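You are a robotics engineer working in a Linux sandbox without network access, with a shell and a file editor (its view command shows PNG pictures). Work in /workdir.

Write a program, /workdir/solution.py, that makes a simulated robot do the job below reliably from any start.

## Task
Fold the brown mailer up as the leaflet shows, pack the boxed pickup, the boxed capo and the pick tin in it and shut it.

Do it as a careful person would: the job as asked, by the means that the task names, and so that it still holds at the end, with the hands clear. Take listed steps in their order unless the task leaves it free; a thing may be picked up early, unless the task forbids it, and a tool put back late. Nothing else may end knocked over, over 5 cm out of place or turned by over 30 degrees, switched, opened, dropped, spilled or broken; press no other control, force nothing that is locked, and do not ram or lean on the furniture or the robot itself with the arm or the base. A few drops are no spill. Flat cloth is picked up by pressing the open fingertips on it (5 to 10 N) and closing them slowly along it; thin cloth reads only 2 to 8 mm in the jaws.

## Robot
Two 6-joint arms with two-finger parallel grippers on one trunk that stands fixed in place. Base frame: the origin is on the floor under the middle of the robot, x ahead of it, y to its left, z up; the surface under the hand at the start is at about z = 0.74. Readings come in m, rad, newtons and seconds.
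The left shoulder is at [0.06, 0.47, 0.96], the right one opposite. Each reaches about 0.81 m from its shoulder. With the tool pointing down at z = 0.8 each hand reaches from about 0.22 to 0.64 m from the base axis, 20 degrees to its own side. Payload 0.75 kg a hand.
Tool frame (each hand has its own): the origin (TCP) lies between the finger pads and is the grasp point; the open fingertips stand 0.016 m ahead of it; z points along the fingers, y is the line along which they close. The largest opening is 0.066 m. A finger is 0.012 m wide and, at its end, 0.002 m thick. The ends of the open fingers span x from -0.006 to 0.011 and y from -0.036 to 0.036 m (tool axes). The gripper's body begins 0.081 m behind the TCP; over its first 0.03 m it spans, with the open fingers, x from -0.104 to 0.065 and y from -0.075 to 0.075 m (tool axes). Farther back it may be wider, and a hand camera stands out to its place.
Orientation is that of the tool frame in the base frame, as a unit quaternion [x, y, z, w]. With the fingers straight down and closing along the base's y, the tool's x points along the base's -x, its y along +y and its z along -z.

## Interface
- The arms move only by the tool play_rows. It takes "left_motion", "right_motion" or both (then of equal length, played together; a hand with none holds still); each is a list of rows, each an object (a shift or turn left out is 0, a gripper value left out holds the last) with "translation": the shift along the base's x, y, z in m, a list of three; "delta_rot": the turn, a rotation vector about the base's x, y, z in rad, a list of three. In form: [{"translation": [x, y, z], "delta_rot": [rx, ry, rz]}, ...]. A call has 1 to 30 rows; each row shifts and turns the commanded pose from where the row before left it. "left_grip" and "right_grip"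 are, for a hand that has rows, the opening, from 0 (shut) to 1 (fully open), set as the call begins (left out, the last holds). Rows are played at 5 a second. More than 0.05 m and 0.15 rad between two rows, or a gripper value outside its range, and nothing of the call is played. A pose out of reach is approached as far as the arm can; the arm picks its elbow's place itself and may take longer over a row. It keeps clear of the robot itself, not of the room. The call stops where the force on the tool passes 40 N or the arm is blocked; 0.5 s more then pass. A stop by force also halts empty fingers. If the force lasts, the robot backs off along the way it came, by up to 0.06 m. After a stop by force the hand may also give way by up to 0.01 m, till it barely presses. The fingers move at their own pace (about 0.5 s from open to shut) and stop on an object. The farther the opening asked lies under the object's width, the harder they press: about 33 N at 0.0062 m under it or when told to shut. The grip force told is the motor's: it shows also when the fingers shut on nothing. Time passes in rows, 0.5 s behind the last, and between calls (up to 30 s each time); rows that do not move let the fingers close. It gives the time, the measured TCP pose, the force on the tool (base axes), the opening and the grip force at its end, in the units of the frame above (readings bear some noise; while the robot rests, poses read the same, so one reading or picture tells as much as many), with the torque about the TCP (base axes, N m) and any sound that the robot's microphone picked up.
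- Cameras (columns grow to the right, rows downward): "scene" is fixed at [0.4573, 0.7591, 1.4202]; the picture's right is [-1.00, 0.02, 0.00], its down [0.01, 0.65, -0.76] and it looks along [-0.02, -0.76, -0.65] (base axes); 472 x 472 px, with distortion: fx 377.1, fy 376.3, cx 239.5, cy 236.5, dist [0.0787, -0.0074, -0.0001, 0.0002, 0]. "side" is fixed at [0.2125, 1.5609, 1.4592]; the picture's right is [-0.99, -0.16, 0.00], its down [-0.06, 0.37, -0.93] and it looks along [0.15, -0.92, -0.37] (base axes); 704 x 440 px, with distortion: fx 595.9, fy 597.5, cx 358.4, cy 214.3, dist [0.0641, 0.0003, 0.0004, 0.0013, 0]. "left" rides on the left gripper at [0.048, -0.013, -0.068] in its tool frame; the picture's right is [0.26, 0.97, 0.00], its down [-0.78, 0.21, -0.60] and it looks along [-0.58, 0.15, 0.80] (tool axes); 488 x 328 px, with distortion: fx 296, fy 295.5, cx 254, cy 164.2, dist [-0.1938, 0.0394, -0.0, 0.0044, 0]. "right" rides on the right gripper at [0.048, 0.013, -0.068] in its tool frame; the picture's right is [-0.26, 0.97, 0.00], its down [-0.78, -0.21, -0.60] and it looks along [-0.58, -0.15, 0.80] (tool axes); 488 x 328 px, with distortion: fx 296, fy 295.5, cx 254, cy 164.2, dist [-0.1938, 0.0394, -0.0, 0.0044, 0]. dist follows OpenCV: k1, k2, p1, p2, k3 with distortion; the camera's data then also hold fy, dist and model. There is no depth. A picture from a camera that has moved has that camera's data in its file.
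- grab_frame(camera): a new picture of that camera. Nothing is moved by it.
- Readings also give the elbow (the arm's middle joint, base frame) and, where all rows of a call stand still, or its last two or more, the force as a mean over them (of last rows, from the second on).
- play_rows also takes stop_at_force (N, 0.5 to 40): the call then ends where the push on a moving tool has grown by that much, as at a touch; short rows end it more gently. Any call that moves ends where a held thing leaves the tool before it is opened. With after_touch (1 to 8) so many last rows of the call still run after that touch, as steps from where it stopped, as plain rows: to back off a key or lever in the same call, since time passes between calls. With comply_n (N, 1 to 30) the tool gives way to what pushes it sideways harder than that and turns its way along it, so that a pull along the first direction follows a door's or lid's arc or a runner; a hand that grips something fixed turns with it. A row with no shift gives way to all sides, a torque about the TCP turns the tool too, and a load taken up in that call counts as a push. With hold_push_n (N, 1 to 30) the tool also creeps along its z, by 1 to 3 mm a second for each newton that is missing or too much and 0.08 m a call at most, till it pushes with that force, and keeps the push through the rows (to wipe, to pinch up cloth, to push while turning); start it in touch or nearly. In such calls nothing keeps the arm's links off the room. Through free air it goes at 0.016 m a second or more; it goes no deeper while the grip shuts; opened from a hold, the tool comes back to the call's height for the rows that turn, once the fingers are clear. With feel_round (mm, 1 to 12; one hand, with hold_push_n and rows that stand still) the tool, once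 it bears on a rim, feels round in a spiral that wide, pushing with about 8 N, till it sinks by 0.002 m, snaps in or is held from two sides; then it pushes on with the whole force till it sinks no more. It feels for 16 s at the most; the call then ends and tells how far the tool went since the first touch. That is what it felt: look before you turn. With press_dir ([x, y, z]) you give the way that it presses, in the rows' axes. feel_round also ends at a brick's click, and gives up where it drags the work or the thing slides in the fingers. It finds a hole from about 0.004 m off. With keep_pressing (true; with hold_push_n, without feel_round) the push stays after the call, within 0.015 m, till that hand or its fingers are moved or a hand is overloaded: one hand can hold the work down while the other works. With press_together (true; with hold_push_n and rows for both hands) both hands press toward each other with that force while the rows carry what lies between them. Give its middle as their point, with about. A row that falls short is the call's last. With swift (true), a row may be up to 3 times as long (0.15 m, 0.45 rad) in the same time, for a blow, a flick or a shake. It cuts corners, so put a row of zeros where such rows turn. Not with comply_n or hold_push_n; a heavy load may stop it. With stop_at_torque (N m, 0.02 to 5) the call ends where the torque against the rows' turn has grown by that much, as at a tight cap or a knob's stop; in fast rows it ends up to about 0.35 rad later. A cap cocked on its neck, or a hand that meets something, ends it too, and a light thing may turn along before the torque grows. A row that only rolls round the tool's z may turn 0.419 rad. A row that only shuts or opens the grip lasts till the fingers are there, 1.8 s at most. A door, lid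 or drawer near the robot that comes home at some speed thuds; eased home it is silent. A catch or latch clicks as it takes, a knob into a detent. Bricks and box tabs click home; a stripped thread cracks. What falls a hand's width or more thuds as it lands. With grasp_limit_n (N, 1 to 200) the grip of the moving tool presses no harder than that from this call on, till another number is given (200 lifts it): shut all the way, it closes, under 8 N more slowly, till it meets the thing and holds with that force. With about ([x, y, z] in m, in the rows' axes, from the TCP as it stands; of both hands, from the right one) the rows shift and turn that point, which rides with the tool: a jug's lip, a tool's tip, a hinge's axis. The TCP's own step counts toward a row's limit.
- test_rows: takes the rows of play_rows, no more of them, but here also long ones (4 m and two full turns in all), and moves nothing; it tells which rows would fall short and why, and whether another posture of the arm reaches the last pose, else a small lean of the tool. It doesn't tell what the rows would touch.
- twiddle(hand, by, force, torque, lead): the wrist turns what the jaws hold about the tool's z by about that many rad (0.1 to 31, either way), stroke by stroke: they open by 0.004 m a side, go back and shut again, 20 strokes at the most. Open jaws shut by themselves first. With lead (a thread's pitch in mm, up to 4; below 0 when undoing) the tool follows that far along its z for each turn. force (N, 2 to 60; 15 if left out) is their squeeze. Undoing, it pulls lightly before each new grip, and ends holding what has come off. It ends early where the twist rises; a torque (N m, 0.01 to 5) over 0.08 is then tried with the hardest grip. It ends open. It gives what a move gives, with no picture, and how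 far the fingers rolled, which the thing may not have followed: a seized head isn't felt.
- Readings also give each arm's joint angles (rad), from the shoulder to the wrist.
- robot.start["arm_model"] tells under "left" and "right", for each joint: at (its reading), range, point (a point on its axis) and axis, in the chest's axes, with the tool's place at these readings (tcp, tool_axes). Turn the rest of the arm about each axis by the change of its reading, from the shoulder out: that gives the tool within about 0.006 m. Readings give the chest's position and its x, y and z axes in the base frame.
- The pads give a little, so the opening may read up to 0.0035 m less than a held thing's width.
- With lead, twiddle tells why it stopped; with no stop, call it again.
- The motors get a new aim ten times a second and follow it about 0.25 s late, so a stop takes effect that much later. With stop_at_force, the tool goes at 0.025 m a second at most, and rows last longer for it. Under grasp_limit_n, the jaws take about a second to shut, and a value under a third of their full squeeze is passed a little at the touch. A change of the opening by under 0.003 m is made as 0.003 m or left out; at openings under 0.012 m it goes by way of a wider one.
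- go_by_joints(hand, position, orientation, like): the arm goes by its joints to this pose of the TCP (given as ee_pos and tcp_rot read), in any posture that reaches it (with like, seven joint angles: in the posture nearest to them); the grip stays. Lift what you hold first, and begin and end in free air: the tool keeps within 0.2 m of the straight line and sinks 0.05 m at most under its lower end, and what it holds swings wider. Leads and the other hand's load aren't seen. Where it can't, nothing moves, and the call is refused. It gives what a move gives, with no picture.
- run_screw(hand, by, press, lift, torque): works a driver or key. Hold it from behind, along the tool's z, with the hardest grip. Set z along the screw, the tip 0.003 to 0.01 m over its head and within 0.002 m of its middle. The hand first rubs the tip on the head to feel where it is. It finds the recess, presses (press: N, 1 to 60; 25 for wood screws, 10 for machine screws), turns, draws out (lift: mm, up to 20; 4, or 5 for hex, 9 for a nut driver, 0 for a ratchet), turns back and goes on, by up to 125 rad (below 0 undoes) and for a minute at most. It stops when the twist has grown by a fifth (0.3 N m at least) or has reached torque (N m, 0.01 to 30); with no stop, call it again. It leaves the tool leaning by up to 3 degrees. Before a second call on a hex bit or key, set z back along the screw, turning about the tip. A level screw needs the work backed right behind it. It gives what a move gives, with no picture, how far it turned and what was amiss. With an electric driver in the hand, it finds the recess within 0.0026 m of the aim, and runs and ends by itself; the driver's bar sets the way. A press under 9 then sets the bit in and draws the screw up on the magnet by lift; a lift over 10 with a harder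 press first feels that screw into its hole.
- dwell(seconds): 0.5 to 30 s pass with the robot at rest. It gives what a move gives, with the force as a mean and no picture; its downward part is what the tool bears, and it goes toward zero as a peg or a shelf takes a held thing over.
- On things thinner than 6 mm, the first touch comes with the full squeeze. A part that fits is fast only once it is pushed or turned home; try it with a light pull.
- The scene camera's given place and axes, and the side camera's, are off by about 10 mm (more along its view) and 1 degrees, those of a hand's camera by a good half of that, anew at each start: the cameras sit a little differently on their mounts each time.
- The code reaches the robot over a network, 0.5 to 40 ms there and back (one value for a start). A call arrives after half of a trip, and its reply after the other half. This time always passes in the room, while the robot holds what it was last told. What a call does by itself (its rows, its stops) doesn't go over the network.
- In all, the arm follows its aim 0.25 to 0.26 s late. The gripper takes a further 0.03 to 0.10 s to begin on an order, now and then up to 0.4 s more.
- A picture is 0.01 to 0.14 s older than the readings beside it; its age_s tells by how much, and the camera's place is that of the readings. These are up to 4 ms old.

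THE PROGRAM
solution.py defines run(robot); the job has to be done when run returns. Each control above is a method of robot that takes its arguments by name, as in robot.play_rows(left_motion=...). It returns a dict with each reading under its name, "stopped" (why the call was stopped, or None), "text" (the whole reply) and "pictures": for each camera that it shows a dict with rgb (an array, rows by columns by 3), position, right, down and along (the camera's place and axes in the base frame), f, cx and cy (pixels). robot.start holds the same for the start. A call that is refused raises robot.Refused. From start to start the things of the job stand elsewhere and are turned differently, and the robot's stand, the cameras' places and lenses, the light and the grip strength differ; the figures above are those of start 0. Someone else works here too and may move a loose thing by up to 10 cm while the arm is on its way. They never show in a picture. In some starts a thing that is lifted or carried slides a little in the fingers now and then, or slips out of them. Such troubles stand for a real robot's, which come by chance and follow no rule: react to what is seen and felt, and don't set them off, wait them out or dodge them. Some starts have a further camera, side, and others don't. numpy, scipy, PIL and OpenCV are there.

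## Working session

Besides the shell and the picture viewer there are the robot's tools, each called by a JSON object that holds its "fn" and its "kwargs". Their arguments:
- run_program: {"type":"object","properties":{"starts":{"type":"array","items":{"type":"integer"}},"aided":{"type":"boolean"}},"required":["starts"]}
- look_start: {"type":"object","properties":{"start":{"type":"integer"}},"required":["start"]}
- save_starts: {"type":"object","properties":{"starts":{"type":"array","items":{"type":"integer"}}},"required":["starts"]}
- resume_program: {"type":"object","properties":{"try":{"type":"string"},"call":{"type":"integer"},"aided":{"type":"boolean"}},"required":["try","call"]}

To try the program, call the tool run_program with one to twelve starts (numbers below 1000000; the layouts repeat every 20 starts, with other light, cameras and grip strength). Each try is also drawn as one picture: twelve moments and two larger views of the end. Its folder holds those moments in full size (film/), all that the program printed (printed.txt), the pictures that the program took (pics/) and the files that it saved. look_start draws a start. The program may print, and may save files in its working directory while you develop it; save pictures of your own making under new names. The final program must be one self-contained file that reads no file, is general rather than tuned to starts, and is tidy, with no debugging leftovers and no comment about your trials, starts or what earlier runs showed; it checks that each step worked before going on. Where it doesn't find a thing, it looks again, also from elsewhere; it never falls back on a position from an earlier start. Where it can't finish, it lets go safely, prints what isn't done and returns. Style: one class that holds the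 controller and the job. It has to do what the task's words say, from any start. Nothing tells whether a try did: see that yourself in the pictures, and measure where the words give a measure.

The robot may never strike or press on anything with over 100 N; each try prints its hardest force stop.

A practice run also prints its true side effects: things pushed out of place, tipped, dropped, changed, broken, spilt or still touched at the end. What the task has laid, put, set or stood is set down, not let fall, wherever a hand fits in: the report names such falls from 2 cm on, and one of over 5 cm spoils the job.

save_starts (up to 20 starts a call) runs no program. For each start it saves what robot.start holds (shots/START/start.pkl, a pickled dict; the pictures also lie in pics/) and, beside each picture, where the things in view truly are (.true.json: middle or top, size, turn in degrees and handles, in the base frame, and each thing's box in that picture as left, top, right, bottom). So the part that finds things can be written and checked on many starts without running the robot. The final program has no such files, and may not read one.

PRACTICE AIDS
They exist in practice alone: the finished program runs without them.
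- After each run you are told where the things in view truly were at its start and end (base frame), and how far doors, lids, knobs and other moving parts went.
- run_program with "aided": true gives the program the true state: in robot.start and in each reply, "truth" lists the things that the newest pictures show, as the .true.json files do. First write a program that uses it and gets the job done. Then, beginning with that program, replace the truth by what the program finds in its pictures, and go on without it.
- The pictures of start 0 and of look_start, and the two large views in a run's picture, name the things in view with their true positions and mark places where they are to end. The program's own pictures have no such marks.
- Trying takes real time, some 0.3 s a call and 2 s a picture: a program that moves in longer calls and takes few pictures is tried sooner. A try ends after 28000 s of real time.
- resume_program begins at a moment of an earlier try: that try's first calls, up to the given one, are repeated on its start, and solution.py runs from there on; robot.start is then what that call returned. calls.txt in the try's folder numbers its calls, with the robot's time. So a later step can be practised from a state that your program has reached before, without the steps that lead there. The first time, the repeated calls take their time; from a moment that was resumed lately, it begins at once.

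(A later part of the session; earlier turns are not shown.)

```bash
cd /workdir; cat src/b2_see.py; cat d2/devsub.py
```

```text
    # ---- fitting the mailer's shape to pictures

    def view_from(self, hand, pose, picture):
        """A picture of a hand's camera, with all that is needed to fit the mailer to it."""
        other = OTHER[hand]
        return dict(picture, hand=hand, joints=self.joints(hand, pose), key=object(),
                    arm=self.arm_points(other, self.tip(other), self.width(other)))

    def snap(self, hand):
        self.wait(0.5)
        picture = self.call('grab_frame', camera=hand)['pictures'][hand]
        view = self.view_from(hand, camera_of(picture) @ inverse(self.mount[hand]), picture)
        dark = brightness_of(view['rgb']) < 0.42
        self.blind[hand] += 0.25 * (dark - self.blind[hand])
        view['fingers'] = cv2.dilate(np.uint8(dark & (self.blind[hand] > 0.75)), np.ones((5, 5))) > 0
        view['warmth'] = np.where(view['fingers'], np.nan, warmth_of(view['rgb']))
        return view

    def camera(self, view, errors, shake=np.zeros(6)):
        """Where a camera truly was, given its arm's errors: six of the joints and six of the mount."""
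        hand = view['hand']
        return self.chain(hand, view['joints'] + errors[:6])[0] @ self.mount[hand] @ nudge(errors[6:] + shake)

    def belief(self):
        """All that is taken to be known, in the form that the fits work on."""
        return {'spot': spot_of(self.box), **{hand: self.errors[hand].copy() for hand in HANDS},
                **{panel: np.array([float(angle)]) for panel, angle in self.folds.items()}}

    def believe(self, state):
        self.box = on_table(*state['spot'])
        self.folds = {panel: state[panel][0] for panel in PANELS}

    def seen_panels(self, view, state):
        """The poses of all panels, and last of the fingertips, in a camera's axes."""
        hand = view['hand']
        camera = self.camera(view, state[hand], state.get(view['key'], np.zeros(6)))
        panels = inverse(camera) @ on_table(*state['spot']) @ stacked_poses(tuple(state[panel][0] for panel in PANELS))
        return np.vstack([panels, inverse(self.mount[hand] @ nudge(state[hand][6:]))[None]])

    def outline(self, view, state):
        """The edge points that a view should show: panel, place on it, pixel and outward direction in the picture."""
        poses = self.seen_panels(view, state)
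        if 'arm' in view:
            panels, points, along, out = skyline(poses)
        else:
            panels, points, along, out = finger_edges()
            along, out = along @ poses[-1, :3, :3].T, out @ poses[-1, :3, :3].T
        rays = placed(poses, panels, points)
        pixels = project(view, rays)
        normals = unit((project(view, rays + along) - pixels)[:, ::-1] * (1, -1) + 1e-9)
        normals *= np.sign((normals * (project(view, rays + out) - pixels)).sum(1))[:, None]
        keep = np.flatnonzero(in_frame(view, pixels) & (rays[:, 2] > 30))
        if 'arm' in view:
            keep = keep[unhidden(rays[keep], apply(inverse(self.camera(view, state[view['hand']])), view['arm']))]
        return panels[keep], points[keep], pixels[keep], normals[keep]

    def slopes(self, view, state, spreads, panels, points, pixels, normals):
        """How far each edge point moves outward in the picture when an unknown changes by its spread."""
        columns = []
        for name, spread in spreads.items():
            for change in np.diag(spread) / 100:
                moved = pixels
                if name in (view['hand'], view['key'], 'spot', *PANELS):
                    changed = {**state, name: state.get(name, 0) + change}
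                    moved = project(view, placed(self.seen_panels(view, changed), panels, points))
                columns.append(((moved - pixels) * normals).sum(1) * 100)
        return np.array(columns).T

    def fit(self, views, state, spreads, reaches=(24, 14, 8, 5, 4), shake=1):
        """Change the unknowns, each within about its spread, until the edges match the pictures."""
        spreads = {**spreads, **{view['key']: shake * CAMERA_SHAKE for view in views}}
        state = {**{view['key']: np.zeros(6) for view in views}, **state}
        usual = {name: state[name] * (name in ('spot', *PANELS)) for name in spreads}
        scale, ends = np.concatenate(list(spreads.values())), np.cumsum([len(spread) for spread in spreads.values()])
        change = np.concatenate([state[name] - usual[name] for name in spreads]) / scale
        for reach in reaches:
            slopes, gaps = [], []
            for view in views:
                outline = self.outline(view, state)
                gap, _ = find_edges(view['warmth'], *outline[2:], reach)
                slopes.append(self.slopes(view, state, spreads, *(part[~np.isnan(gap)] for part in outline)))
                gaps.append(gap[~np.isnan(gap)])
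            slopes, gaps, step = np.vstack(slopes), np.concatenate(gaps), np.zeros(len(scale))
            for width in np.geomspace(reach, max(reach / 5, 0.8), 6):
                weights = 1 / (1 + ((gaps - slopes @ step) / width) ** 2) ** 2 / (EDGE_NOISE ** 2 + width ** 2)
                knowledge = slopes.T @ (slopes * weights[:, None]) + np.eye(len(scale))
                step = np.linalg.solve(knowledge, slopes.T @ (weights * gaps) - change)
            change += step
            state.update({name: usual[name] + part for name, part in zip(spreads, np.split(change * scale, ends))})
        doubt = np.sqrt(np.diag(np.linalg.inv(knowledge))) * scale
        return state, dict(zip(spreads, np.split(doubt, ends)))

    def on_bare_table(self, view, state, panels, points):
        """Which edge points have the middle of the table behind them."""
        camera = self.camera(view, state[view['hand']])
        rays = placed(self.seen_panels(view, state), panels, points) @ camera[:3, :3].T
        behind = camera[:2, 3] + rays[:, :2] * (camera[2, 3] - TABLE) / np.maximum(-rays[:, 2:], 1)
        return ((behind > BARE_TABLE[0]) & (behind < BARE_TABLE[1])).all(1)

    def agreement(self, views, state, panel=None, within=2.5):
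        """For each edge point that can be seen, of the mailer or of one panel, whether the picture has an edge there."""
        agreed = []
        for view in views:
            panels, points, pixels, normals = self.outline(view, state)
            gap, seen = find_edges(view['warmth'], pixels, normals, int(within) + 1)
            seen &= (abs(gap) < within) | self.on_bare_table(view, state, panels, points)
            agreed += list((abs(gap) < within)[seen & (np.isin(panels, BRANCHES[panel]) if panel else True)])
        return np.array(agreed, float)

    def search(self, view, state):
        """The three spots near the believed one at which the mailer's skyline would best part card from table."""
        poses = self.seen_panels(view, state)
        panels, points, _, out = (part[::3] for part in skyline(poses))
        eye, scores = inverse(self.camera(view, state[view['hand']])), []
        pairs = apply(inverse(eye @ on_table(*state['spot'])), np.vstack([placed(poses, panels, points) + far * out for far in (-11, 11)]))
        spots = state['spot'] + grid(-SEARCH_SPAN, SEARCH_SPAN, np.array([12, 12, 3.5]))
        for some in np.array_split(spots, 60):
            inside, outside = np.split(sample(view['warmth'], project(view, apply(eye @ on_table(*some.T), pairs))), 2, axis=1)
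            scores.append(np.nansum(np.clip(inside - outside, -0.07, 0.07) - 0.015, axis=1))
        scores = np.concatenate(scores)
        for _ in range(3):
            best = spots[scores.argmax()]
            scores[(abs(spots - best) < (30, 30, 10)).all(1)] = -np.inf
            yield best

    def scan(self, views, state, panel):
        """The state with the angle for one fold that suits the pictures best."""
        states = [{**state, panel: np.array([angle])} for angle in np.arange(-20.0, 150, 4)]
        return max(states, key=lambda state: (self.agreement(views, state, within=4) - 0.5).sum())

    def recognise(self, views, spreads, unsure=(), shake=1):
        """The state that explains some views, and its doubts; None if there is none."""
        belief = self.belief()
        for spot in itertools.chain([belief['spot']], self.search(views[-1], belief)):
            state, doubt = self.fit(views, {**belief, 'spot': spot}, spreads, shake=shake)
            for panel in unsure:
                if not mostly(self.agreement(views, state, panel), 6):
                    state, doubt = self.fit(views, self.scan(views, state, panel), spreads, (8, 5, 4))
            if all(mostly(self.agreement([view], state), 30) for view in views):
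                return state, doubt
        return None

    # ---- looking

    def would_tell(self, view, state, spreads):
        """What a view would tell about some unknowns, in units of their spreads, and from how many edge points."""
        outline = panels, points, pixels, _ = self.outline(view, state)
        good = (sample(self.blind[view['hand']], pixels) < 0.5) & self.on_bare_table(view, state, panels, points)
        slopes = self.slopes(view, state, {**spreads, view['key']: 2 * CAMERA_SHAKE}, *(part[good] for part in outline))
        told = slopes.T @ slopes / (2 * EDGE_NOISE) ** 2
        return told[:-6, :-6] - told[:-6, -6:] @ np.linalg.solve(told[-6:, -6:] + np.eye(6), told[-6:, :-6]), good.sum()

    def vantages(self, hand, targets, distances, steepest=48):
        """Free poses, drawn by chance, from which a hand's camera looks down at one of some points."""
        obstacles = self.obstacles(hand)
        for _ in range(3000):
            bearing, toward = self.random.uniform(0, 360, 2)
            pose = hand_pose((0, 0, 0), bearing, self.random.uniform(0, 55), toward)
            camera = pose @ self.mount[hand]
            if -camera[2, 2] < cos_sin(steepest)[1]:
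                continue
            pose[:3, 3] = self.random.choice(targets) - apply(camera, (0, 0, self.random.uniform(*distances)))
            points = apply(pose, gripper_points(OPEN))
            if (points[:, 2].min() > TABLE + 70 and (points[:, :2] @ FREE_SPACE[:, :2].T < FREE_SPACE[:, 2]).all()
                    and (pose @ self.mount[hand])[0, 3] > PLATFORM_EDGE + 35 and self.slack(hand, pose[None]) > 0.1
                    and obstacles.query(self.arm_points(hand, pose, OPEN), distance_upper_bound=45)[0].min() > 40):
                yield pose

    def view(self, hand, spreads, wanted, views, far=False):
        """Take the picture that adds most to what some views tell about the wanted unknowns."""
        state = self.belief()
        known = sum((self.would_tell(view, state, spreads)[0] for view in views), np.eye(sum(map(len, spreads.values()))))
        weights = np.concatenate([np.full(len(spread), (name in wanted) / len(spread)) for name, spread in spreads.items()])
        card = self.card_points()

        def worth(pose):
            view = self.view_from(hand, pose, self.robot.start['pictures'][hand])
            view['joints'] -= self.errors[hand][:6]
            told, count = self.would_tell(view, state, spreads)
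            doubts = np.diag(np.linalg.inv(known + told))
            way = abs(view['joints'] - self.read_joints(hand)) @ (1, 1, 1, 0.4, 0.4, 0.3)
            return (1.5 if far else 0.7) * np.log(1 + min(count, 300 if far else 130)) - weights @ np.log(doubts) - way / 5

        poses = list(itertools.islice(self.vantages(hand, (card + card.mean(0)) / 2, (340, 470) if far else (210, 380)), 40))
        if not poses:
            raise Trouble(f'the {hand} hand has no room to look from')
        self.travel(hand, max(poses, key=worth), grip=OPEN)
        return self.snap(hand)

    def look(self, hand):
        """Find where the mailer lies and how its panels stand; those that were worked on may stand at any angle."""
        views, lost, unsure = [], False, [panel for panel in PANELS if panel in self.unsure]
        for _ in range(6):
            spreads = {'spot': np.array([8, 8, 3.0])}
            spreads.update({panel: np.array([12.0 if panel in unsure else 5.0]) for panel in self.raised_panels(unsure)})
            view = self.view(hand, spreads, ('spot', *unsure), views, lost)
            for some in ([views + [view]] if views else []) + [[view]]:
                found = self.recognise(some, spreads, unsure)
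                self.noted(some, found, unsure)  #DEV
                lost = not found
                if found:
                    views, (state, doubt) = some, found
                    self.believe(state)
                    if (doubt['spot'] < (2.2, 2.2, 1)).all() and all(
                            doubt[panel] < 4 and mostly(self.agreement(views, state, panel), 5) for panel in unsure):
                        return self.unsure.clear()
                    break
        if not views:
            raise Trouble('the mailer is not to be seen')
        self.unsure.clear()

    def raised_panels(self, unsure):
        """The panels that are folded or may be, and those that hang on them."""
        numbers = {number for panel, angle in self.folds.items() if abs(angle) > 4 or panel in unsure for number in BRANCHES[panel]}
        return [panel for number, panel in enumerate(PANELS) if number in numbers and 'inner' not in panel]

    def calibrate(self, count):
        """Learn the errors of the arms and their cameras from many views of the flat blank."""
        spreads = {'spot': np.array([20, 20, 6.0]), **dict.fromkeys(HANDS, ARM_ERRORS)}
        for _ in range(3):
            views, fingers = [], []
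            for hand in HANDS:
                own = []
                for _ in range(count + 5):
                    view = self.view(hand, spreads, [hand], views + own, far=not own)
                    found = self.recognise([view], {'spot': spreads['spot']}, shake=12)
                    self.noted([view], found)  #DEV
                    if found:
                        view['floor'] = self.seen_panels(view, found[0])[0]
                        own.append(view)
                        self.believe(found[0])
                    if len(own) == count:
                        break
                else:
                    raise Trouble('the blank is not to be seen')
                views += own
                fingers.append(dict(own[0], key=object(), warmth=-0.2 * np.median([brightness_of(view['rgb']) for view in own], 0)))
                del fingers[-1]['arm']
                self.park(hand)
            if self.reconcile(views, fingers, spreads):
                return
        raise Trouble('the views of the blank do not agree')

    def reconcile(self, views, fingers, spreads):
        """Fit the arms' errors to views that each have been fitted alone; tells whether all of them then agree."""
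        state = self.belief()
        for view in views:
            off = inverse(self.camera(view, state[view['hand']] * (np.arange(12) < 6))) @ self.box @ inverse(view['floor'])
            state[view['key']] = np.r_[off[:3, 3], turn_between(np.eye(4), off)] - state[view['hand']][6:]
        state, _ = self.fit(views, state, spreads, (6, 8, 5))
        state, doubt = self.fit(views + fingers, state, spreads, (12, 8, 5, 3))
        shakes = [np.linalg.norm(state[view['key']] / CAMERA_SHAKE) for view in views]
        self.calibrated(views, fingers, state, doubt, shakes)  #DEV
        if max(shakes) > 9 or not all(mostly(self.agreement([view], state), 20) for view in views):
            return False
        self.believe(state)
        self.table_tint = np.nanmedian([self.tint_around(view, state) for view in views if view['hand'] == 'right'], 0)
        for hand in HANDS:
            self.errors[hand] = state[hand]
            self.resume(hand, self.sent[hand])
        return True

    def tint_around(self, view, state):
        _, _, pixels, normals = self.outline(view, state)
        return [np.nanmedian(sample(layer + 0 * view['warmth'], pixels + 8 * normals)) for layer in np.moveaxis(tint_of(view['rgb']), -1, 0)]

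    # ---- seeing the goods

    def tinted(self, view, tint, within):
        """The pixels of the right camera's picture that have a tint."""
        off = np.linalg.norm(tint_of(view['rgb']) - self.table_tint - tint, axis=-1)
        return cv2.medianBlur(np.uint8((off < within) & ~view['fingers']), 3)

    def pixels_of(self, view, points):
        return project(view, apply(inverse(self.camera(view, self.errors[view['hand']])), points))

    def share_of(self, view, mask, points):
        """The share of those points that a view can show which lie in a mask."""
        pixels = self.pixels_of(view, points)
        shown = sample(1.0 * view['fingers'], pixels) < 0.5
        return (sample(1.0 * mask, pixels[shown]) > 0.5).sum() / max(shown.sum(), 1)

    def fit_block(self, view, hull, size):
        """The pose of a block that best fills a convex outline in a picture, and how many mm the outline is off."""
        camera = self.camera(view, self.errors['right'])
        lens = np.array([[view['f'], 0, view['cx']], [0, view['fy'], view['cy']], [0, 0, 1]])
        rays = np.c_[cv2.undistortPoints(hull.astype(float), lens, view['dist'])[:, 0], np.ones(len(hull))] @ camera[:3, :3].T
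        eye, top = camera[:3, 3], TABLE + BOARD + size[2]
        ways = np.array(cos_sin(np.arange(0, 360, 10)))

        def reach(rays):
            """How far what lies along some rays extends each way, at the height of the block's top."""
            return ((eye[:2] + rays[:, :2] * (eye[2] - top) / np.maximum(-rays[:, 2:], 0.01)) @ ways).max(0)

        def gaps(spot):
            gaps = reach(apply(shift(BOARD * UP) @ on_table(*spot), BLOCK * size) - eye) - seen
            return gaps - np.clip(gaps.mean(), -2, 4)

        seen = reach(rays)
        middle = ways @ seen / 18
        best = least_squares(gaps, min(((*middle, yaw) for yaw in range(0, 180, 15)), key=lambda spot: gaps(spot).std()), loss='soft_l1')
        return shift(BOARD * UP) @ on_table(*best.x), abs(best.fun).mean()

    def good_in(self, view, name, tolerance):
        """The pose and the size of one of the goods, which may also lie on its side, if a view shows it."""
        (length, width, height), (tint, within), _ = GOODS[name]
        mask, found = self.tinted(view, tint, within), []
        for hull in hulls_of(mask):
            for size, handicap in (((length, width, height), 0), ((length, height, width), 1.2)):
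                pose, off = self.fit_block(view, hull, size)
                around = apply(pose, (BLOCK * np.add(size, (44, 44, 0)))[(BLOCK[:, 2] > 0) & (abs(BLOCK[:, :2]).max(1) > 0.4)])
                if off + handicap < tolerance and np.hypot(*pose[:2, 3]) < 800 and self.share_of(view, mask, around) < 0.2:
                    found.append((off + handicap, pose, size))
        self.noted_good(view, name, found)  #DEV
        return min(found, key=lambda one: one[0])[1:] if found else None

    def peer(self, points, distances):
        """Take a steep picture with the right camera that shows as many of some points as can be."""
        card, picture = self.box @ stacked_poses(tuple(self.folds.values())), self.robot.start['pictures']['right']

        def worth(pose):
            eye = inverse(pose @ self.mount['right'] @ nudge(self.errors['right'][6:]))
            rays = apply(eye, points)
            hidden = cv2.dilate(self.blind['right'], np.ones((25, 25)))
            shown = (sample(hidden, project(picture, rays)) < 0.5) & in_frame(picture, project(picture, rays), 20)
            way = abs(self.joints('right', pose) - self.read_joints('right')) @ (1, 1, 1, 0.4, 0.4, 0.3)
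            return 20 * (shown & ~on_card(eye @ card, rays, 0.98)).mean() - 2 * eye[2, 2] - way / 2

        middle = points.mean(0) + self.random.normal(0, 25, (50, 3))
        poses = list(itertools.islice(self.vantages('right', middle, distances, 55), 60))
        if not poses:
            raise Trouble('the right hand has no room to look from')
        self.travel('right', max(poses, key=worth), grip=OPEN)
        return self.snap('right')

    def find_good(self, name, last=None):
        """Look for one of the goods from near where it was last seen, else all over the table."""
        areas = iter(GOODS_AREAS)
        for _ in range(12):
            if last:
                last, before = self.good_in(self.peer(apply(last[0], BLOCK * np.add(last[1], (20, 20, 0))), (180, 250)), name, 3.2), last
                if last and np.linalg.norm((last[0] - before[0])[:3, 3]) < 25:
                    return last
            elif area := next(areas, None):
                last = self.good_in(self.peer(apply(on_table(*area, 0), BLOCK * (200, 200, 0)), (300, 430)), name, 6)
        raise Trouble(f'the {name} is not to be seen')


import time, glob, pickle, sys, traceback
np.set_printoptions(precision=1, suppress=True, linewidth=200)
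SHORT = {'front wall': 'front', 'back wall': 'back', 'lid': 'lid', 'tuck flap': 'tuck'}
for _s in HANDS:
    SHORT.update({f'{_s} {a}': f'{_s} {b}' for a, b in (('front ear', 'front ear'), ('back ear', 'back ear'), ('lid wing', 'wing'),
                  ('outer wall', 'outer'), ('wall top', 'top'), ('inner wall', 'inner'))})
def brief(n): return ''.join(w[0] for w in n.split()).upper() if ' ' in n else n[0].upper()
class Dev(MailerPacker):
    def begin(s):
        s.log = []; s.n = 0; s.truth = {}; s.now = {}; s.line = []; s.take(s.robot.start)
    def take(s, r):
        for t in r.get('truth') or []:
            s.truth[t['name']] = t
            if 'now' in t and t['name'][13:] in SHORT: s.now[SHORT[t['name'][13:]]] = t['now']
    def call(s, control, **k):
        r = super().call(control, **k); s.n += 1; s.take(r)
        e = {a: b for a, b in r.items() if a not in ('pictures', 'text')}
        e.update(control=control, goal=dict(s.goal), box=s.box, folds=dict(s.folds), n=s.n, errors=dict(s.errors), sent=dict(s.sent), where=[f.name for f in traceback.extract_stack()[:-1] if 'solution' in f.filename][1:])
        if control == 'grab_frame': e['pic'] = (k['camera'], r['pictures'][k['camera']])
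        for w in ('click', 'thud', 'crack'):
            if w in r.get('text', ''): print('SOUND', s.n, [l for l in r['text'].split('\n') if w in l][0][-90:])
        s.log.append(e); return r
    gauge = np.eye(4)
    def true_box(s, g=1):
        m = s.truth.get('brown mailer')
        if not m: return s.box
        return (s.gauge if g else np.eye(4)) @ on_table(m['centre'][0] * 1000, m['centre'][1] * 1000, m['yaw'])
    def trace(s, hand):
        p = apply(inverse(s.box), s.tip(hand)[:3, 3]); s.line.append(f'{p[2]:.1f}/{s.width(hand):.0f}')
    def peek(s, tag, *cams):
        if s.line: print('   ', ' '.join(s.line[i] for i in range(len(s.line)) if i % 3 == 0 or i == len(s.line) - 1)); s.line = []
        old = getattr(s, 'old', {})
        for c in cams:
            s.call('grab_frame', camera=c); s.log[-1]['tag'] = tag
        m = s.truth.get('brown mailer', {'tilt': 0}); d = spot_of(inverse(s.box) @ s.true_box())
        t = ' '.join(f'{brief(k)}={v:.0f}' for k, v in s.now.items() if abs(v - old.get(k, 0)) > 1.5)
        s.old = dict(s.now)
        h = ''.join(f" w{s.width(c):.1f} e{(s.box[:3,:3].T @ (s.tip(c) - s.goal[c])[:3, 3]).round()}" for c in cams if c in HANDS)
        print(f"{s.n} {tag}: box{d.round()}{' tilt%d' % m['tilt'] if m['tilt'] else ''} {t}{h}")
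    def locate(s, tag='at', *cams):
        s.peek(tag, *(cams or ['scene'])); s.box = s.true_box(); s.folds.update(s.now)
    def true_spot(s): return spot_of(s.true_box()) if 'brown mailer' in s.truth else np.zeros(3)
    def noted(s, views, found, unsure=()):
        v = views[-1]; st = found[0] if found else s.belief()
        s.log[-1].setdefault('noted', []).append(dict(belief=s.belief(), state={k: x for k, x in st.items() if isinstance(k, str)}, shake=st.get(v['key']), ok=bool(found), n=len(views), unsure=unsure, arm=v['arm'].astype(np.float32), now=dict(s.now), true=s.true_spot()))
        if not found: print(s.n, 'LOST', v['hand'], len(views), s.true_spot() - st['spot']); return
        a = s.agreement([v], st); d = found[1]
        print(f"{s.n} look {v['hand'][0]}{len(views)} {len(a)}:{a.mean():.2f} e{st['spot'] - s.true_spot()} d{d['spot'].max():.1f}", ' '.join(f"{brief(p)}={st[p][0]:.0f}({s.now.get(p, 0):.0f})~{d[p][0]:.0f}" for p in PANELS if p in d and (p in unsure or abs(st[p][0] - s.now.get(p, 0)) > 6)))
    def noted_good(s, view, name, found):
        t = s.truth.get(name); s.log[-1]['good'] = name, found
        if t and found:
            off, pose, size = min(found, key=lambda one: one[0]); e = spot_of(inverse(s.gauge) @ pose) - (t['centre'][0] * 1000, t['centre'][1] * 1000, t['yaw']); e[2] = (e[2] + 90) % 180 - 90
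            print(s.n, 'good', name, len(found), f'off {off:.1f} z {pose[2, 3]:.0f}', size, 'e', e)
        elif t: print(s.n, 'no fit', name, 'in box', spot_of(inverse(s.true_box(0)) @ on_table(t['centre'][0] * 1000, t['centre'][1] * 1000, t['yaw'])), t['centre'][2], t['tilt'])
    def calibrated(s, views, fingers, state, doubt, shakes):
        k = np.r_[[57.3] * 6, 1, 1, 1, [57.3] * 3]
        s.gauge = on_table(*state['spot']) @ inverse(s.true_box(0))
        print('CAL', state['spot'] - spot_of(s.true_box(0)), 'shakes', np.round(shakes).astype(int), 'agree', min(s.agreement([v], state).mean() for v in views).round(2), [f'{len(a)}:{a.mean():.2f}' for v in fingers for a in [s.agreement([v], state)]])
        for v in fingers: print('   ', v['hand'], state[v['hand']] * k)
    def troubled(s, e):
        for p in (print, say): p('TROUBLE', s.n, e, [f.name for f in traceback.extract_tb(e.__traceback__)][1:5])
        s.peek('trouble', 'scene', 'left', 'right')
    def check(s, name):
        s.wait(.5)
        pickle.dump({k: v for k, v in s.__dict__.items() if k not in ('robot', 'log')}, open(f'ck_{name}.pkl', 'wb'))
        print('CHECK', name, s.n, f"t={s.reading['clock']:.0f}", spot_of(s.box).round(), ' '.join(f'{brief(k)}={v:.0f}' for k, v in s.now.items() if abs(v) > 1.5))
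def run(robot):
    global print, say
    out = open('out.txt', 'w'); say = print; print = functools.partial(say, file=out, flush=True)
    d = Dev.__new__(Dev); todo = None; ck = RESUME and pickle.load(open(glob.glob(f'/workdir/runs/{RESUME[0]}*/ck_{RESUME[1]}.pkl')[0], 'rb'))
    if ck:
        d.__dict__.update(dict(unsure=set(), picked_at=None, adrift=set())); d.__dict__.update(ck); d.robot = robot; d.log = []; robot.start = dict(robot.start, pictures=d.start0['pictures'])
    else:
        d.__init__(robot); d.begin(); d.start0 = robot.start
        for h in HANDS: d.go_home(h)
    done = ''
    try:
        for i, (what, step) in enumerate(d.steps().items()):
            if (ck and i <= RESUME[1]) or i > UNTIL: continue
            if not d.succeeds(what, step): return
            d.check(i); done = what
        if UNTIL > 16: d.clear_hands(); d.peek('end', 'scene')
    finally:
        say('last done:', done, f'cpu {time.process_time():.0f}')
        pickle.dump(dict(log=d.log, mount=d.mount, start=d.start0), open('log.pkl', 'wb'))
RESUME = None; UNTIL = 99; TRIES = 3
```

```bash
cd /workdir; for s in 133 202; do echo == $s; sed -n '/^CHECK 4/,$p' runs/068_start$s/out.txt | cut -c1-150 | grep -v "^Trouble" | head -90; done; cat d2/sheet.py d2/vl.py d2/lg.py
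```

```text
== 133
CHECK 4 415 t=656 [298. 180. -93.] RT=90 RBE=93 RI=10 LBE=92 LI=8 LT=91
422 pinch: box[-1. -1. -1.] LBE=97 w1.9 e[-1.  2.  0.]
430 look r1 166:0.97 e[ 1.8 -2.3  0.4] d1.2 LT=98(90)~1 RT=98(90)~2
435 under: box[-4.  3. -1.] tilt5 L=3 w55.9 e[ 1. -1.  0.]
444 held: box[-1.  6. -0.] F=8 LBE=92 L=0 w55.9 e[ 1. -1. -2.]
447 up: box[-2.  8.  1.] F=35 w36.6 e[ 8. -9. -7.]
449 top: box[ 0. 10.  1.] F=143 RFE=-15 w36.3 e[14. -5.  9.]
452 free: box[ 0. 10.  1.] F=80 RFE=-12 LFE=-26 w35.9 e[ 1. -1. -1.]
456 look r1 126:0.95 e[-0.8 -1.5  0.4] d1.6 F=80(80)~0 LFE=-12(-26)~5 LT=98(90)~5 RT=98(89)~1
CHECK 5 459 t=747 [367. 152.  -6.] F=80 RFE=-12 RT=89 LFE=-26 RBE=93 RI=9 LBE=92 LI=8 LT=90
466 pinch: box[ 1.  2. -0.] LFE=-12 LBE=96 w1.9 e[ 2. -1.  1.]
473 look r1 142:0.99 e[ 0.3 -1.4  0.1] d1.5 LT=97(90)~5 RT=98(89)~5
480 half: box[-0.  6.  2.] B=49 w1.9 e[2. 8. 1.] w0.0 e[ 2. -1. -3.]
487 back up: box[1. 3. 2.] F=84 B=87 LBE=94 w1.9 e[ 3.  1. -1.]
492 look r1 224:1.00 e[ 0.9 -1.2  0.8] d1.3 B=86(88)~1 LT=97(90)~5 RT=98(89)~0
CHECK 6 495 t=807 [386. 152. -17.] F=84 RFE=-12 B=48 RT=89 LFE=-12 RBE=93 RI=9 LBE=93 LI=8 LT=90
505 look r1 193:0.99 e[ 0.9 -1.1  0.1] d1.3 B=47(48)~1 LT=97(90)~2 RT=98(89)~1
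512 look r1 118:0.87 e[-0.6 -2.9  0.2] d1.3 LT=97(90)~2 RT=98(89)~1
517 pinch: box[-3.  1. -0.] B=48 w1.9 e[ 1.  0. -3.]
519 top: box[-1.  1. -0.] RFE=147 w2.2 e[2. 4. 0.]
524 free: box[-1.  1. -0.] tilt1 RFE=84 w25.2 e[ 1.  1. -1.]
528 look r1 163:0.95 e[-0.7 -1.8  0.4] d1.3 RFE=86(84)~2 RT=99(89)~0
CHECK 7 529 t=884 [317. 184. -76.] F=83 RFE=84 B=48 RT=89 LFE=-12 RBE=93 RI=9 LBE=92 LI=8 LT=90
536 look r1 108:1.00 e[ 0.5 -2.2 -0.7] d1.2 RT=98(89)~0
543 look r1 189:0.94 e[ 1.2 -0.1 -0.2] d1.4 F=-0(0)~1 B=44(43)~2 RT=97(89)~2
548 pinch: box[ 0. -1. -1.] B=43 LBE=98 w1.9 e[ 0.  2. -0.]
551 back up: box[1. 2. 1.] B=92 w2.2 e[-0.  4.  3.]
556 look r1 247:0.98 e[-0.5 -0.3  0.5] d1.3 B=91(92)~1 RT=97(89)~1
562 pinch: box[ 0.  1. -1.]  w1.9 e[4. 1. 1.]
564 raised: box[1. 3. 1.] tilt5 RO=33 RT=67 LO=5 RI=4 w2.2 e[37.  7. -5.]
572 look r1 277:1.00 e[0.1 0.6 0.2] d1.4 F=81(87)~0 RO=13(15)~1 RT=90(81)~1
TROUBLE 572 the right outer panel stands at 13 degrees ['right_side', 'side_wall', 'expect']
575 trouble: box[ 0. -0. -0.] F=87 RO=15 RT=81 LO=1 RI=8 w1.9 e[-0.  4.  2.] w65.9 e[2. 1. 4.]
588 look l1 400:0.99 e[-5.6 -4.9  0.2] d1.5 F=32(0)~1 B=42(42)~2 LT=98(91)~2 RT=90(81)~1
593 pinch: box[ 1.  7. -0.] tilt32 F=81 B=42 w1.9 e[0. 2. 2.]
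602 look r1 250:0.94 e[ 0.  -0.3  0.1] d1.3 F=0(0)~0 LT=99(91)~2 RT=90(81)~1
608 look r1 86:0.99 e[ 0.3 -1.   0.2] d1.2 F=1(0)~1 B=42(42)~2 LT=99(91)~2 RT=89(81)~3
613 pinch: box[-0. -0. -0.]  w1.9 e[0. 1. 2.]
616 back up: box[0. 2. 1.] B=92 w2.2 e[0. 3. 2.]
620 look r1 118:0.83 e[-0.6 -0.1  0.4] d1.1 B=92(92)~1 LT=98(91)~5 RT=89(81)~2
626 pinch: box[ 0.  1. -0.] RO=13 RT=71 RI=6 w1.9 e[ 2. -0. -0.]
628 raised: box[2. 3. 1.] tilt7 RO=42 RT=48 LO=7 RI=3 w2.2 e[32.  4. -6.]
636 look r1 145:0.95 e[-0.  -1.4  0.3] d1.2 LT=98(91)~5 RO=20(20)~1 RT=79(72)~1
TROUBLE 636 the right outer panel stands at 20 degrees ['right_side', 'side_wall', 'expect']
639 trouble: box[-1.  1. -0.] F=87 RO=20 RT=72 LO=1 RI=7 w1.9 e[1. 3. 1.] w65.9 e[0. 1. 2.]
651 look l1 228:0.90 e[ -5.8 -10.4   0.5] d1.4 F=38(0)~1 B=37(42)~2 RT=81(72)~5
656 pinch: box[ 1. 11. -0.] tilt42 F=81 B=42 w1.9 e[2. 0. 2.]
665 look r1 136:0.94 e[0.7 0.2 0. ] d1.2 F=4(0)~1 RT=79(72)~2
672 look r1 133:1.00 e[ 0.7 -1.8  0. ] d1.6 F=-0(0)~1 B=42(42)~2 LT=97(91)~2 RT=80(72)~2
677 pinch: box[-1. -0. -1.] LBE=94 w1.9 e[-0.  1.  1.]
680 back up: box[0. 1. 1.] B=92 w2.2 e[-0.  4.  2.]
685 look r1 172:0.74 e[0.6 0.8 0.3] d1.3 B=91(92)~1 LT=97(91)~5 RT=80(72)~4
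691 pinch: box[ 0. -1. -0.] RO=18 RT=90 RI=10 w0.0 e[ 0.  1. -1.]
TROUBLE 691 the right hand missed the card ['right_side', 'side_wall', 'raise_outer', 'pinch']
694 trouble: box[ 0. -1. -0.]  w1.9 e[1. 4. 2.] w0.0 e[ 0.  1. -1.]
== 202
CHECK 4 442 t=674 [304. 179. -92.] RBE=87 RI=15 LBE=92 RT=84 LT=90 LI=11
449 pinch: box[-0.  1. -1.]  w1.9 e[ 0. -2. -3.]
457 look r1 162:0.95 e[-0.1 -2.1  0.4] d1.1 LT=97(90)~2 RT=99(84)~1
462 under: box[ 1.  2. -0.] tilt5 L=3 w55.9 e[-0. -0.  1.]
471 held: box[ 3.  2. -0.] F=10 L=0 w56.3 e[1. 1. 0.]
474 up: box[4. 4. 1.] F=38 w37.2 e[ 6. -8. -4.]
476 top: box[3. 6. 1.] RFE=-17 F=144 LFE=-17 w36.9 e[ 9. -2. 12.]
479 free: box[3. 6. 1.] RFE=-12 F=81 LFE=-27 w36.3 e[-1.  0.  2.]
483 look r1 146:0.94 e[1.3 0.7 0.3] d1.6 F=81(81)~0 LFE=-12(-27)~1 LT=97(90)~5 RT=99(84)~1
CHECK 5 486 t=764 [367. 156.  -6.] RFE=-12 RBE=87 RI=15 LBE=92 F=81 RT=84 LT=90 LI=11 LFE=-27
493 pinch: box[-1. -1. -0.] LFE=-12 w1.9 e[-2. -0. -2.]
500 look r1 176:0.92 e[0.9 0.2 0.2] d1.5 LT=97(90)~5 RT=98(84)~1
507 half: box[6. 2. 3.] B=37 LBE=94 F=93 w2.1 e[ 1. 13.  0.] w0.0 e[ 1. -3. -3.]
514 back up: box[ 7. -8.  2.] B=80 LBE=89 F=87 w2.1 e[ 2. -4.  1.]
519 look r1 195:0.95 e[ 0.9 -0.9  0.5] d1.4 B=83(83)~2 LT=97(90)~5 RT=97(84)~0
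CHECK 6 522 t=827 [382. 142. -16.] B=47 RFE=-12 RBE=87 RI=15 LBE=91 F=87 RT=84 LT=90 LI=11 LFE=-12
533 look r1 181:0.92 e[ 1.7 -0.1 -0.2] d1.4 B=47(46)~2 LBE=94(88)~5 LT=102(90)~2 RT=97(84)~4
539 pinch: box[-0. -1.  0.] B=46 RFE=-10 w1.9 e[ 0. -0.  2.]
541 top: box[-1. -0.  0.] tilt1 RFE=149 F=82 w1.9 e[-2.  1.  5.]
546 free: box[-1.  1.  0.] RFE=85 F=84 w25.2 e[-1.  0.  4.]
550 look r1 165:0.92 e[ 1.8 -1.   0. ] d1.4 LBE=94(88)~5 LT=98(90)~4 RFE=87(85)~2 RT=98(84)~1
CHECK 7 551 t=901 [330. 181. -75.] B=46 RFE=85 RBE=87 RI=15 LBE=88 F=84 RT=84 LT=90 LI=11 LFE=-12
558 look r1 77:1.00 e[ 1.5 -0.1 -0.2] d1.6 LT=98(90)~5 RT=98(84)~1
565 look r1 215:0.92 e[ 0.3 -0.   0.4] d1.5 LT=102(90)~1 RT=97(84)~1
572 look r1 149:0.98 e[0.5 2.1 0.4] d1.4 LBE=98(89)~5 LT=102(90)~1 RT=97(84)~1
581 look r1 147:0.96 e[0.1 1.6 0.8] d1.3 F=0(0)~1 B=41(41)~2 LT=103(90)~1 RT=98(84)~1
586 pinch: box[-2. -1.  0.] B=40 LBE=93 w1.9 e[-2. -1. -3.]
589 back up: box[-2.  1.  1.] B=92 w1.9 e[-3.  3. -1.]
596 look r1 181:0.90 e[1.1 0.3 0.3] d1.2 B=93(92)~1 LT=103(90)~5 RT=98(84)~1
602 pinch: box[-1. -1. -0.]  w1.9 e[-1. -1.  1.]
604 raised: box[ 0. -0.  1.] tilt6 RI=8 RO=34 RT=60 LO=6 w2.2 e[32.  2. -2.]
612 look r1 168:0.82 e[ 0.1 -0.4  0.7] d1.3 LT=103(90)~5 RO=138(15)~5 RT=-21(74)~11
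616 look r2 90:0.71 e[ 0.6 -0.2  0.8] d1.0 LT=103(90)~5 RO=146(15)~5 RT=-20(74)~11
620 look r3 191:0.84 e[-0.5 -1.2  0.9] d0.7 LT=103(90)~5 RO=148(15)~5 RT=-20(74)~10
624 look r4 202:0.89 e[-0.3 -0.6  0.9] d0.6 LT=103(90)~5 RO=148(15)~5 RT=-22(74)~10
628 LOST right 5 [ 0.3  0.6 -0.9]
628 look r1 152:0.86 e[-0.3  0.9  0.7] d1.5 T=-8(-1)~4 LT=103(90)~5 RO=95(15)~2 RT=-20(74)~3
632 look r2 236:0.76 e[-0.8 -0.   0.8] d1.0 T=-11(-1)~2 LT=103(90)~5 RO=96(15)~1 RT=-20(74)~12
636 straddle: box[ 1.  1. -1.] RI=18 RO=3 F=87 RT=74 LO=1 w65.8 e[-1. -1.  3.]
638 upright: box[ 1.  1. -1.]  w65.8 e[-15.  -3.   8.]
645 rolled: box[ 1.  1. -1.] RFE=72 RI=15 RO=8 w21.9 e[-16.  -1.   4.]
647 shut: box[ 1.  1. -1.] RT=84 w0.0 e[-5. -1.  5.]
650 f4.0: box[ 1. -0. -1.]  w0.0 e[-5. -3.  4.]
652 f5.5: box[ 1. -0. -1.]  w0.0 e[-5. -2.  4.]
654 f7.0: box[ 1. -0. -1.]  w0.0 e[-5. -3.  4.]
656 f8.5: box[ 1. -0. -1.]  w0.0 e[-5. -2.  3.]
658 f10.0: box[ 1. -0. -1.]  w0.0 e[-4. -3.  3.]
660 f11.5: box[ 1. -0. -1.]  w0.0 e[-4. -4.  3.]
662 f13.0: box[ 1. -1. -1.]  w0.0 e[-4. -4.  3.]
664 f14.5: box[ 1. -1. -1.]  w0.0 e[-4. -4.  3.]
666 f16.0: box[ 1. -2. -1.]  w0.0 e[-4. -5.  3.]
668 f17.5: box[ 1. -2. -2.] RFE=67 w0.0 e[-5. -7.  1.]
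671 latched: box[ 1. -2. -1.] RFE=72 w0.0 e[-2.  4. 16.]
CHECK 8 674 t=1113 [406. 161. -46.] B=92 RFE=71 RBE=85 RI=15 RO=8 LBE=92 F=87 RT=84 LT=90 LI=11 LFE=-12
681 LOST left 1 [-20.8  -6.1  11.5]
685 LOST left 1 [-20.8  -6.1  11.5]
689 LOST left 1 [-20.8  -6.1  11.5]
693 LOST left 1 [-20.8  -6.1  11.5]
697 LOST left 1 [-20.8  -6.1  11.5]
701 LOST left 1 [-20.8  -6.1  11.5]
TROUBLE 701 the mailer is not to be seen ['left_front_ear', 'bring_by_wall', 'bring', 'look']
704 trouble: box[ -1. -22.  12.] B=42 RBE=85 LBE=92 w66.0 e[-0. -1. -3.] w0.0 e[-0.  1. 12.]
716 LOST left 1 [-21.7  -7.1  10.5]
720 LOST left 1 [-21.7  -7.1  10.5]
724 LOST left 1 [-21.7  -7.1  10.5]
728 LOST left 1 [-21.7  -7.1  10.5]
732 LOST left 1 [-21.7  -7.1  10.5]
736 LOST left 1 [-21.7  -7.1  10.5]
TROUBLE 736 the mailer is not to be seen ['look']
739 trouble: box[  0. -23.  11.]  w66.0 e[-4.  0. -5.] w24.0 e[ 5. -0.  2.]
751 LOST left 1 [-21.7  -7.1  10.5]
755 LOST left 1 [-21.7  -7.1  10.5]
759 LOST left 1 [-21.7  -7.1  10.5]
763 LOST left 1 [-21.7  -7.1  10.5]
767 LOST left 1 [-21.7  -7.1  10.5]
771 LOST left 1 [-21.7  -7.1  10.5]
TROUBLE 771 the mailer is not to be seen ['look']
774 trouble: box[  0. -23.  11.]  w66.0 e[-0. -2. -3.] w48.0 e[ 3.  1. -0.]
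import sys,pickle,cv2,numpy as np,glob
run=sorted(glob.glob(f'/workdir/runs/{sys.argv[1]}*'))[0]
L=pickle.load(open(run+'/log.pkl','rb'))['log']
P=[(f"{l['n']} {l.get('tag','')}",)+l['pic']+(l['box'],l['n']) for l in L if 'pic' in l]
if len(sys.argv)<3:print([(p[0],p[1][:2]) for p in P]);sys.exit()
N=[int(i) for i in sys.argv[2].split(',')] if ':' not in sys.argv[2] else range(*map(int,sys.argv[2].split(':')))
sel=[p for p in P if p[4] in N]
sys.path.insert(0,'/workdir/dev');from vis0 import proj
out=[];W,H=480,340;span=float(sys.argv[3]) if len(sys.argv)>3 else .55
for tag,c,p,box,_ in sel:
    im=p['rgb'][...,::-1]
    if c in('left','right'):im=cv2.resize(cv2.rotate(im,cv2.ROTATE_180),(W,322));im=np.vstack([im,np.zeros((H-322,W,3),np.uint8)])
    else:
        ce=box[:3,3]/1000+box[:3,1]*.03+[0,0,.06]
        u=proj(p,ce);k=W/(span*p['f']/np.linalg.norm(ce-p['position']))
        im=cv2.warpAffine(im,np.array([[k,0,W/2-k*u[0]],[0,k,H/2-k*u[1]]]),(W,H),flags=cv2.INTER_CUBIC)
    im=(255*(im/255.)**.75).astype(np.uint8);cv2.putText(im,f'{tag} {c}',(4,H-6),0,.55,(0,255,255),2);out.append(im)
n=min(3 if len(out)in(5,6,9) else 4,len(out))
while len(out)%n:out.append(out[0]*0)
cv2.imwrite('/workdir/tmp/a.png',np.vstack([np.hstack(out[i:i+n]) for i in range(0,len(out),n)]))
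import sys,pickle,glob,numpy as np,time
G={};exec(''.join(open(f).read() for f in sorted(glob.glob('/workdir/src/*.py'),key=lambda f:(f.split('/')[-1][0],f.split('/')[-1][1]!='_',f))),G);globals().update(G)
np.set_printoptions(precision=1,suppress=True,linewidth=200)
def brief(n): return ''.join(w[0] for w in n.split()).upper() if ' ' in n else n[0].upper()
def load(run):
    D=pickle.load(open(sorted(glob.glob(f'/workdir/runs/{run}*'))[0]+'/log.pkl','rb'))
    class R:start=D['start']
    P=MailerPacker(R);P.mount=D['mount'];P.noted=lambda *a:None;return P,D['log']
def restore(P,L,i):
    """view of log entry i, with P set to the moment before it"""
    l=L[i];h,p=l['pic'];P.reading=[e for e in L[:i] if 'left_ee_pos' in e][-1];P.errors=l['errors'];P.goal=l['goal'];P.box=l['box'];P.folds=dict(l['folds'])
    P.call=lambda *a,**k:{'pictures':{h:p}};v=P.snap(h);v['n']=l['n'];v['noted']=l.get('noted',[]);return v
def pics(L):return [i for i,l in enumerate(L) if 'pic' in l and l['pic'][0] in HANDS]
def at(P,L,n):return restore(P,L,[i for i in pics(L) if L[i]['n']>=n][0])
def state_of(v):
    N=v['noted'][-1];st=dict(N['state'])
    if N['shake'] is not None:st[v['key']]=N['shake']
    return st
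def draw(P,v,st,txt='',k=1):
    im=cv2.resize(np.ascontiguousarray(v['rgb'][...,::-1]),None,fx=k,fy=k,interpolation=cv2.INTER_CUBIC)
    im[cv2.resize(np.isnan(v['warmth']).astype(np.uint8),None,fx=k,fy=k)>0,0]=90
    if st:
      pa,pt,px,no=P.outline(v,st);gap,seen=find_edges(v['warmth'],px,no,3)
      for u,g,s in zip(px,gap,seen):cv2.circle(im,tuple((((u+.5)*k-.5)*16).astype(int).tolist()),18,(0,255,0) if abs(g)<2.5 else (0,0,255) if s else (255,200,0),-1,cv2.LINE_AA,4)
    im=np.ascontiguousarray(im[::-1,::-1]);cv2.putText(im,txt,(4,im.shape[0]-6),0,.5,(0,255,255),1);return im
def sheet(ims,n=3):
    while len(ims)%n:ims.append(ims[0]*0)
    cv2.imwrite('/workdir/tmp/a.png',np.vstack([np.hstack(ims[i:i+n]) for i in range(0,len(ims),n)]))
if __name__=='__main__':
    ims=[]
    for a in sys.argv[1:]:
        run,ns=a.split(':');P,L=load(run)
        for n in ns.split(','):
            v=at(P,L,int(n));ims.append(draw(P,v,state_of(v) if v['noted'] else P.belief(),f"{run} {v['n']} {v['hand']}"))
    sheet(ims,3 if len(ims)!=4 else 2)
import sys;sys.path.insert(0,'/workdir/d2')
from vl import *
P,L=load(sys.argv[1]);a,b=map(int,sys.argv[2:4])
for l in L:
    if a<=l['n']<=b and 'left_ee_pos' in l:
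        P.reading=l;P.errors=l['errors'];o=''
        for h in (sys.argv[4:] or HANDS):o+=f" | {h[0]} {apply(inverse(l['box']),P.tip(h)[:3,3])} e{l['box'][:3,:3].T@(P.tip(h)-l['goal'][h])[:3,3]} F{np.round(l[h+'_contact_force'])} w{P.width(h):.1f}"
        print(l['n'],'/'.join(w for w in l['where'][1:] if w not in('move','move_hands','play','call'))[-28:],o,(l['stopped'] or '')[:30])
```

```bash
cd /workdir; ls runs | tail -22; grep -n "raised" -B4 -A3 runs/063*/out.txt runs/063*/printed.txt 2>/dev/null | cut -c1-170 | head -50; python3 d2/lg.py 068_start133 548 572; python3 d2/sheet.py 068_start133 551,562,564,573,574,575
```

```text
064_start104
064_start109
065_start104
065_start107
065_start109
065_start133
066_start104
066_start107
066_start109
066_start133
067_start104
067_start107
067_start133
067_start202
067_start209
067_start211
068_start104
068_start107
068_start133
068_start202
068_start209
068_start211
549 right_side/raise_back  | l [-96.2  65.8  49.2] e[-0.3  3.  -0.5] F[-0. -1. 19.] w1.9 | r [171.2  -5.7 192. ] e[1.  3.9 8.9] F[ 2.  2. -4.] w65.9 
550 right_side/raise_back/turn  | l [-96.   28.   34.2] e[-0.1  4.2  2.9] F[ 3. -1. 22.] w2.2 | r [171.2  -5.6 193.4] e[ 1.1  4.  10.3] F[ 3.  2. -4.] w65.9 
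552 side/expect/look/view/travel  | l [-96.1  27.9  34.2] e[-0.2  4.1  2.8] F[ 2.  3. 23.] w1.9 | r [132.4   4.7 217.2] e[ 30.4  -6.8 -25.3] F[-4. -4.  2.] w65.9 
553 side/expect/look/view/travel  | l [-96.1  27.9  34.2] e[-0.2  4.1  2.8] F[ 4.  2. 22.] w1.9 | r [103.1  13.3 243. ] e[1.1 1.8 0.5] F[-10. -13.  -2.] w65.9 
554 side/expect/look/view/travel  | l [-96.1  27.8  34.2] e[-0.3  4.   2.8] F[ 3.  2. 22.] w1.9 | r [102.9  13.4 243. ] e[1.  1.9 0.5] F[-10. -12.  -1.] w65.9 
555 e/expect/look/view/snap/wait  | l [-96.1  27.8  34.2] e[-0.2  4.1  2.8] F[ 3.  2. 23.] w1.9 | r [102.9  13.4 243.1] e[0.9 1.9 0.6] F[ -9. -10.  -2.] w65.9 
557 all/raise_outer/pinch/travel  | l [-96.3  29.9  34.1] e[-0.2  4.   2.7] F[ 2.  1. 22.] w1.9 | r [153.6 -15.5 130.9] e[-9.7  5.1 20.9] F[2. 2. 4.] w65.9 
558 all/raise_outer/pinch/travel  | l [-96.3  29.9  34.1] e[-0.2  4.   2.7] F[ 2.  2. 22.] w1.9 | r [163.7 -18.7 109.5] e[ 0.4  1.9 -0.5] F[1. 1. 4.] w65.9 
559 all/raise_outer/pinch/travel  | l [-96.3  29.9  34.1] e[-0.2  4.   2.7] F[ 2.  2. 23.] w1.9 | r [164.3 -19.1  72.7] e[1.  1.5 0.5] F[1. 2. 4.] w45.9 
560 /side_wall/raise_outer/pinch  | l [-96.3  29.9  34.1] e[-0.2  4.   2.7] F[ 2.  1. 22.] w1.9 | r [168.7   8.1  43.9] e[ 1.7  0.3 -0.4] F[ -8. -12.   6.] w45.9 
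561 /side_wall/raise_outer/pinch  | l [-96.3  29.9  34.1] e[-0.2  4.   2.7] F[ 3.  1. 22.] w1.9 | r [170.6   9.2  44.8] e[3.6 1.4 0.5] F[-4. -5.  5.] w1.9 
563 t_side/side_wall/raise_outer  | l [-98.8  30.1  34.3] e[-2.7  4.2  2.9] F[ 0.  2. 26.] w2.6 | r [146.7  14.4 103.8] e[36.9  6.9 -5. ] F[ -6. -24.   3.] w2.2 
565 e/side_wall/raise_outer/wait  | l [-99.2  30.1  34.3] e[-3.1  4.3  2.9] F[-1.  3. 25.] w2.6 | r [146.   15.4 104.2] e[36.3  7.9 -4.6] F[ -4. -18.   2.] w2.2 
566 t_side/side_wall/raise_outer  | l [-97.8  29.6  33.7] e[-1.7  3.7  2.3] F[ 1.  2. 21.] w1.9 | r [147.9  10.5  84.3] e[11.1  2.9 -2.9] F[-1. -2.  3.] w1.9 
567 side_wall/raise_outer/let_go  | l [-96.7  29.8  33.3] e[-0.5  3.9  1.9] F[ 2.  2. 20.] w1.9 | r [140.    8.9  84. ] e[ 3.2  1.3 -3.2] F[-4. -6.  4.] w40.0 
568 side_wall/raise_outer/let_go  | l [-96.5  29.6  33.3] e[-0.4  3.8  1.9] F[ 1.  2. 21.] w1.9 | r [121.7 -26.8 119.6] e[-0.4  1.1  0.4] F[ 9. 16. -5.] w40.0 
569 wall/expect/look/view/travel  | l [-96.3  29.5  33.2] e[-0.2  3.6  1.8] F[ 2.  3. 22.] w1.9 | r [179.9 -79.  236.7] e[2.4 1.  2.2] F[ 1. -0. -5.] w40.0 
570 wall/expect/look/view/travel  | l [-96.3  29.5  33.2] e[-0.2  3.6  1.8] F[ 2.  2. 21.] w1.9 | r [179.1 -78.9 238. ] e[1.6 1.2 3.4] F[-1.  1. -6.] w65.9 
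571 l/expect/look/view/snap/wait  | l [-96.3  29.5  33.2] e[-0.2  3.6  1.8] F[ 2.  2. 22.] w1.9 | r [179.1 -78.9 238.5] e[1.6 1.2 3.9] F[ 0.  1. -4.] w65.9 
```

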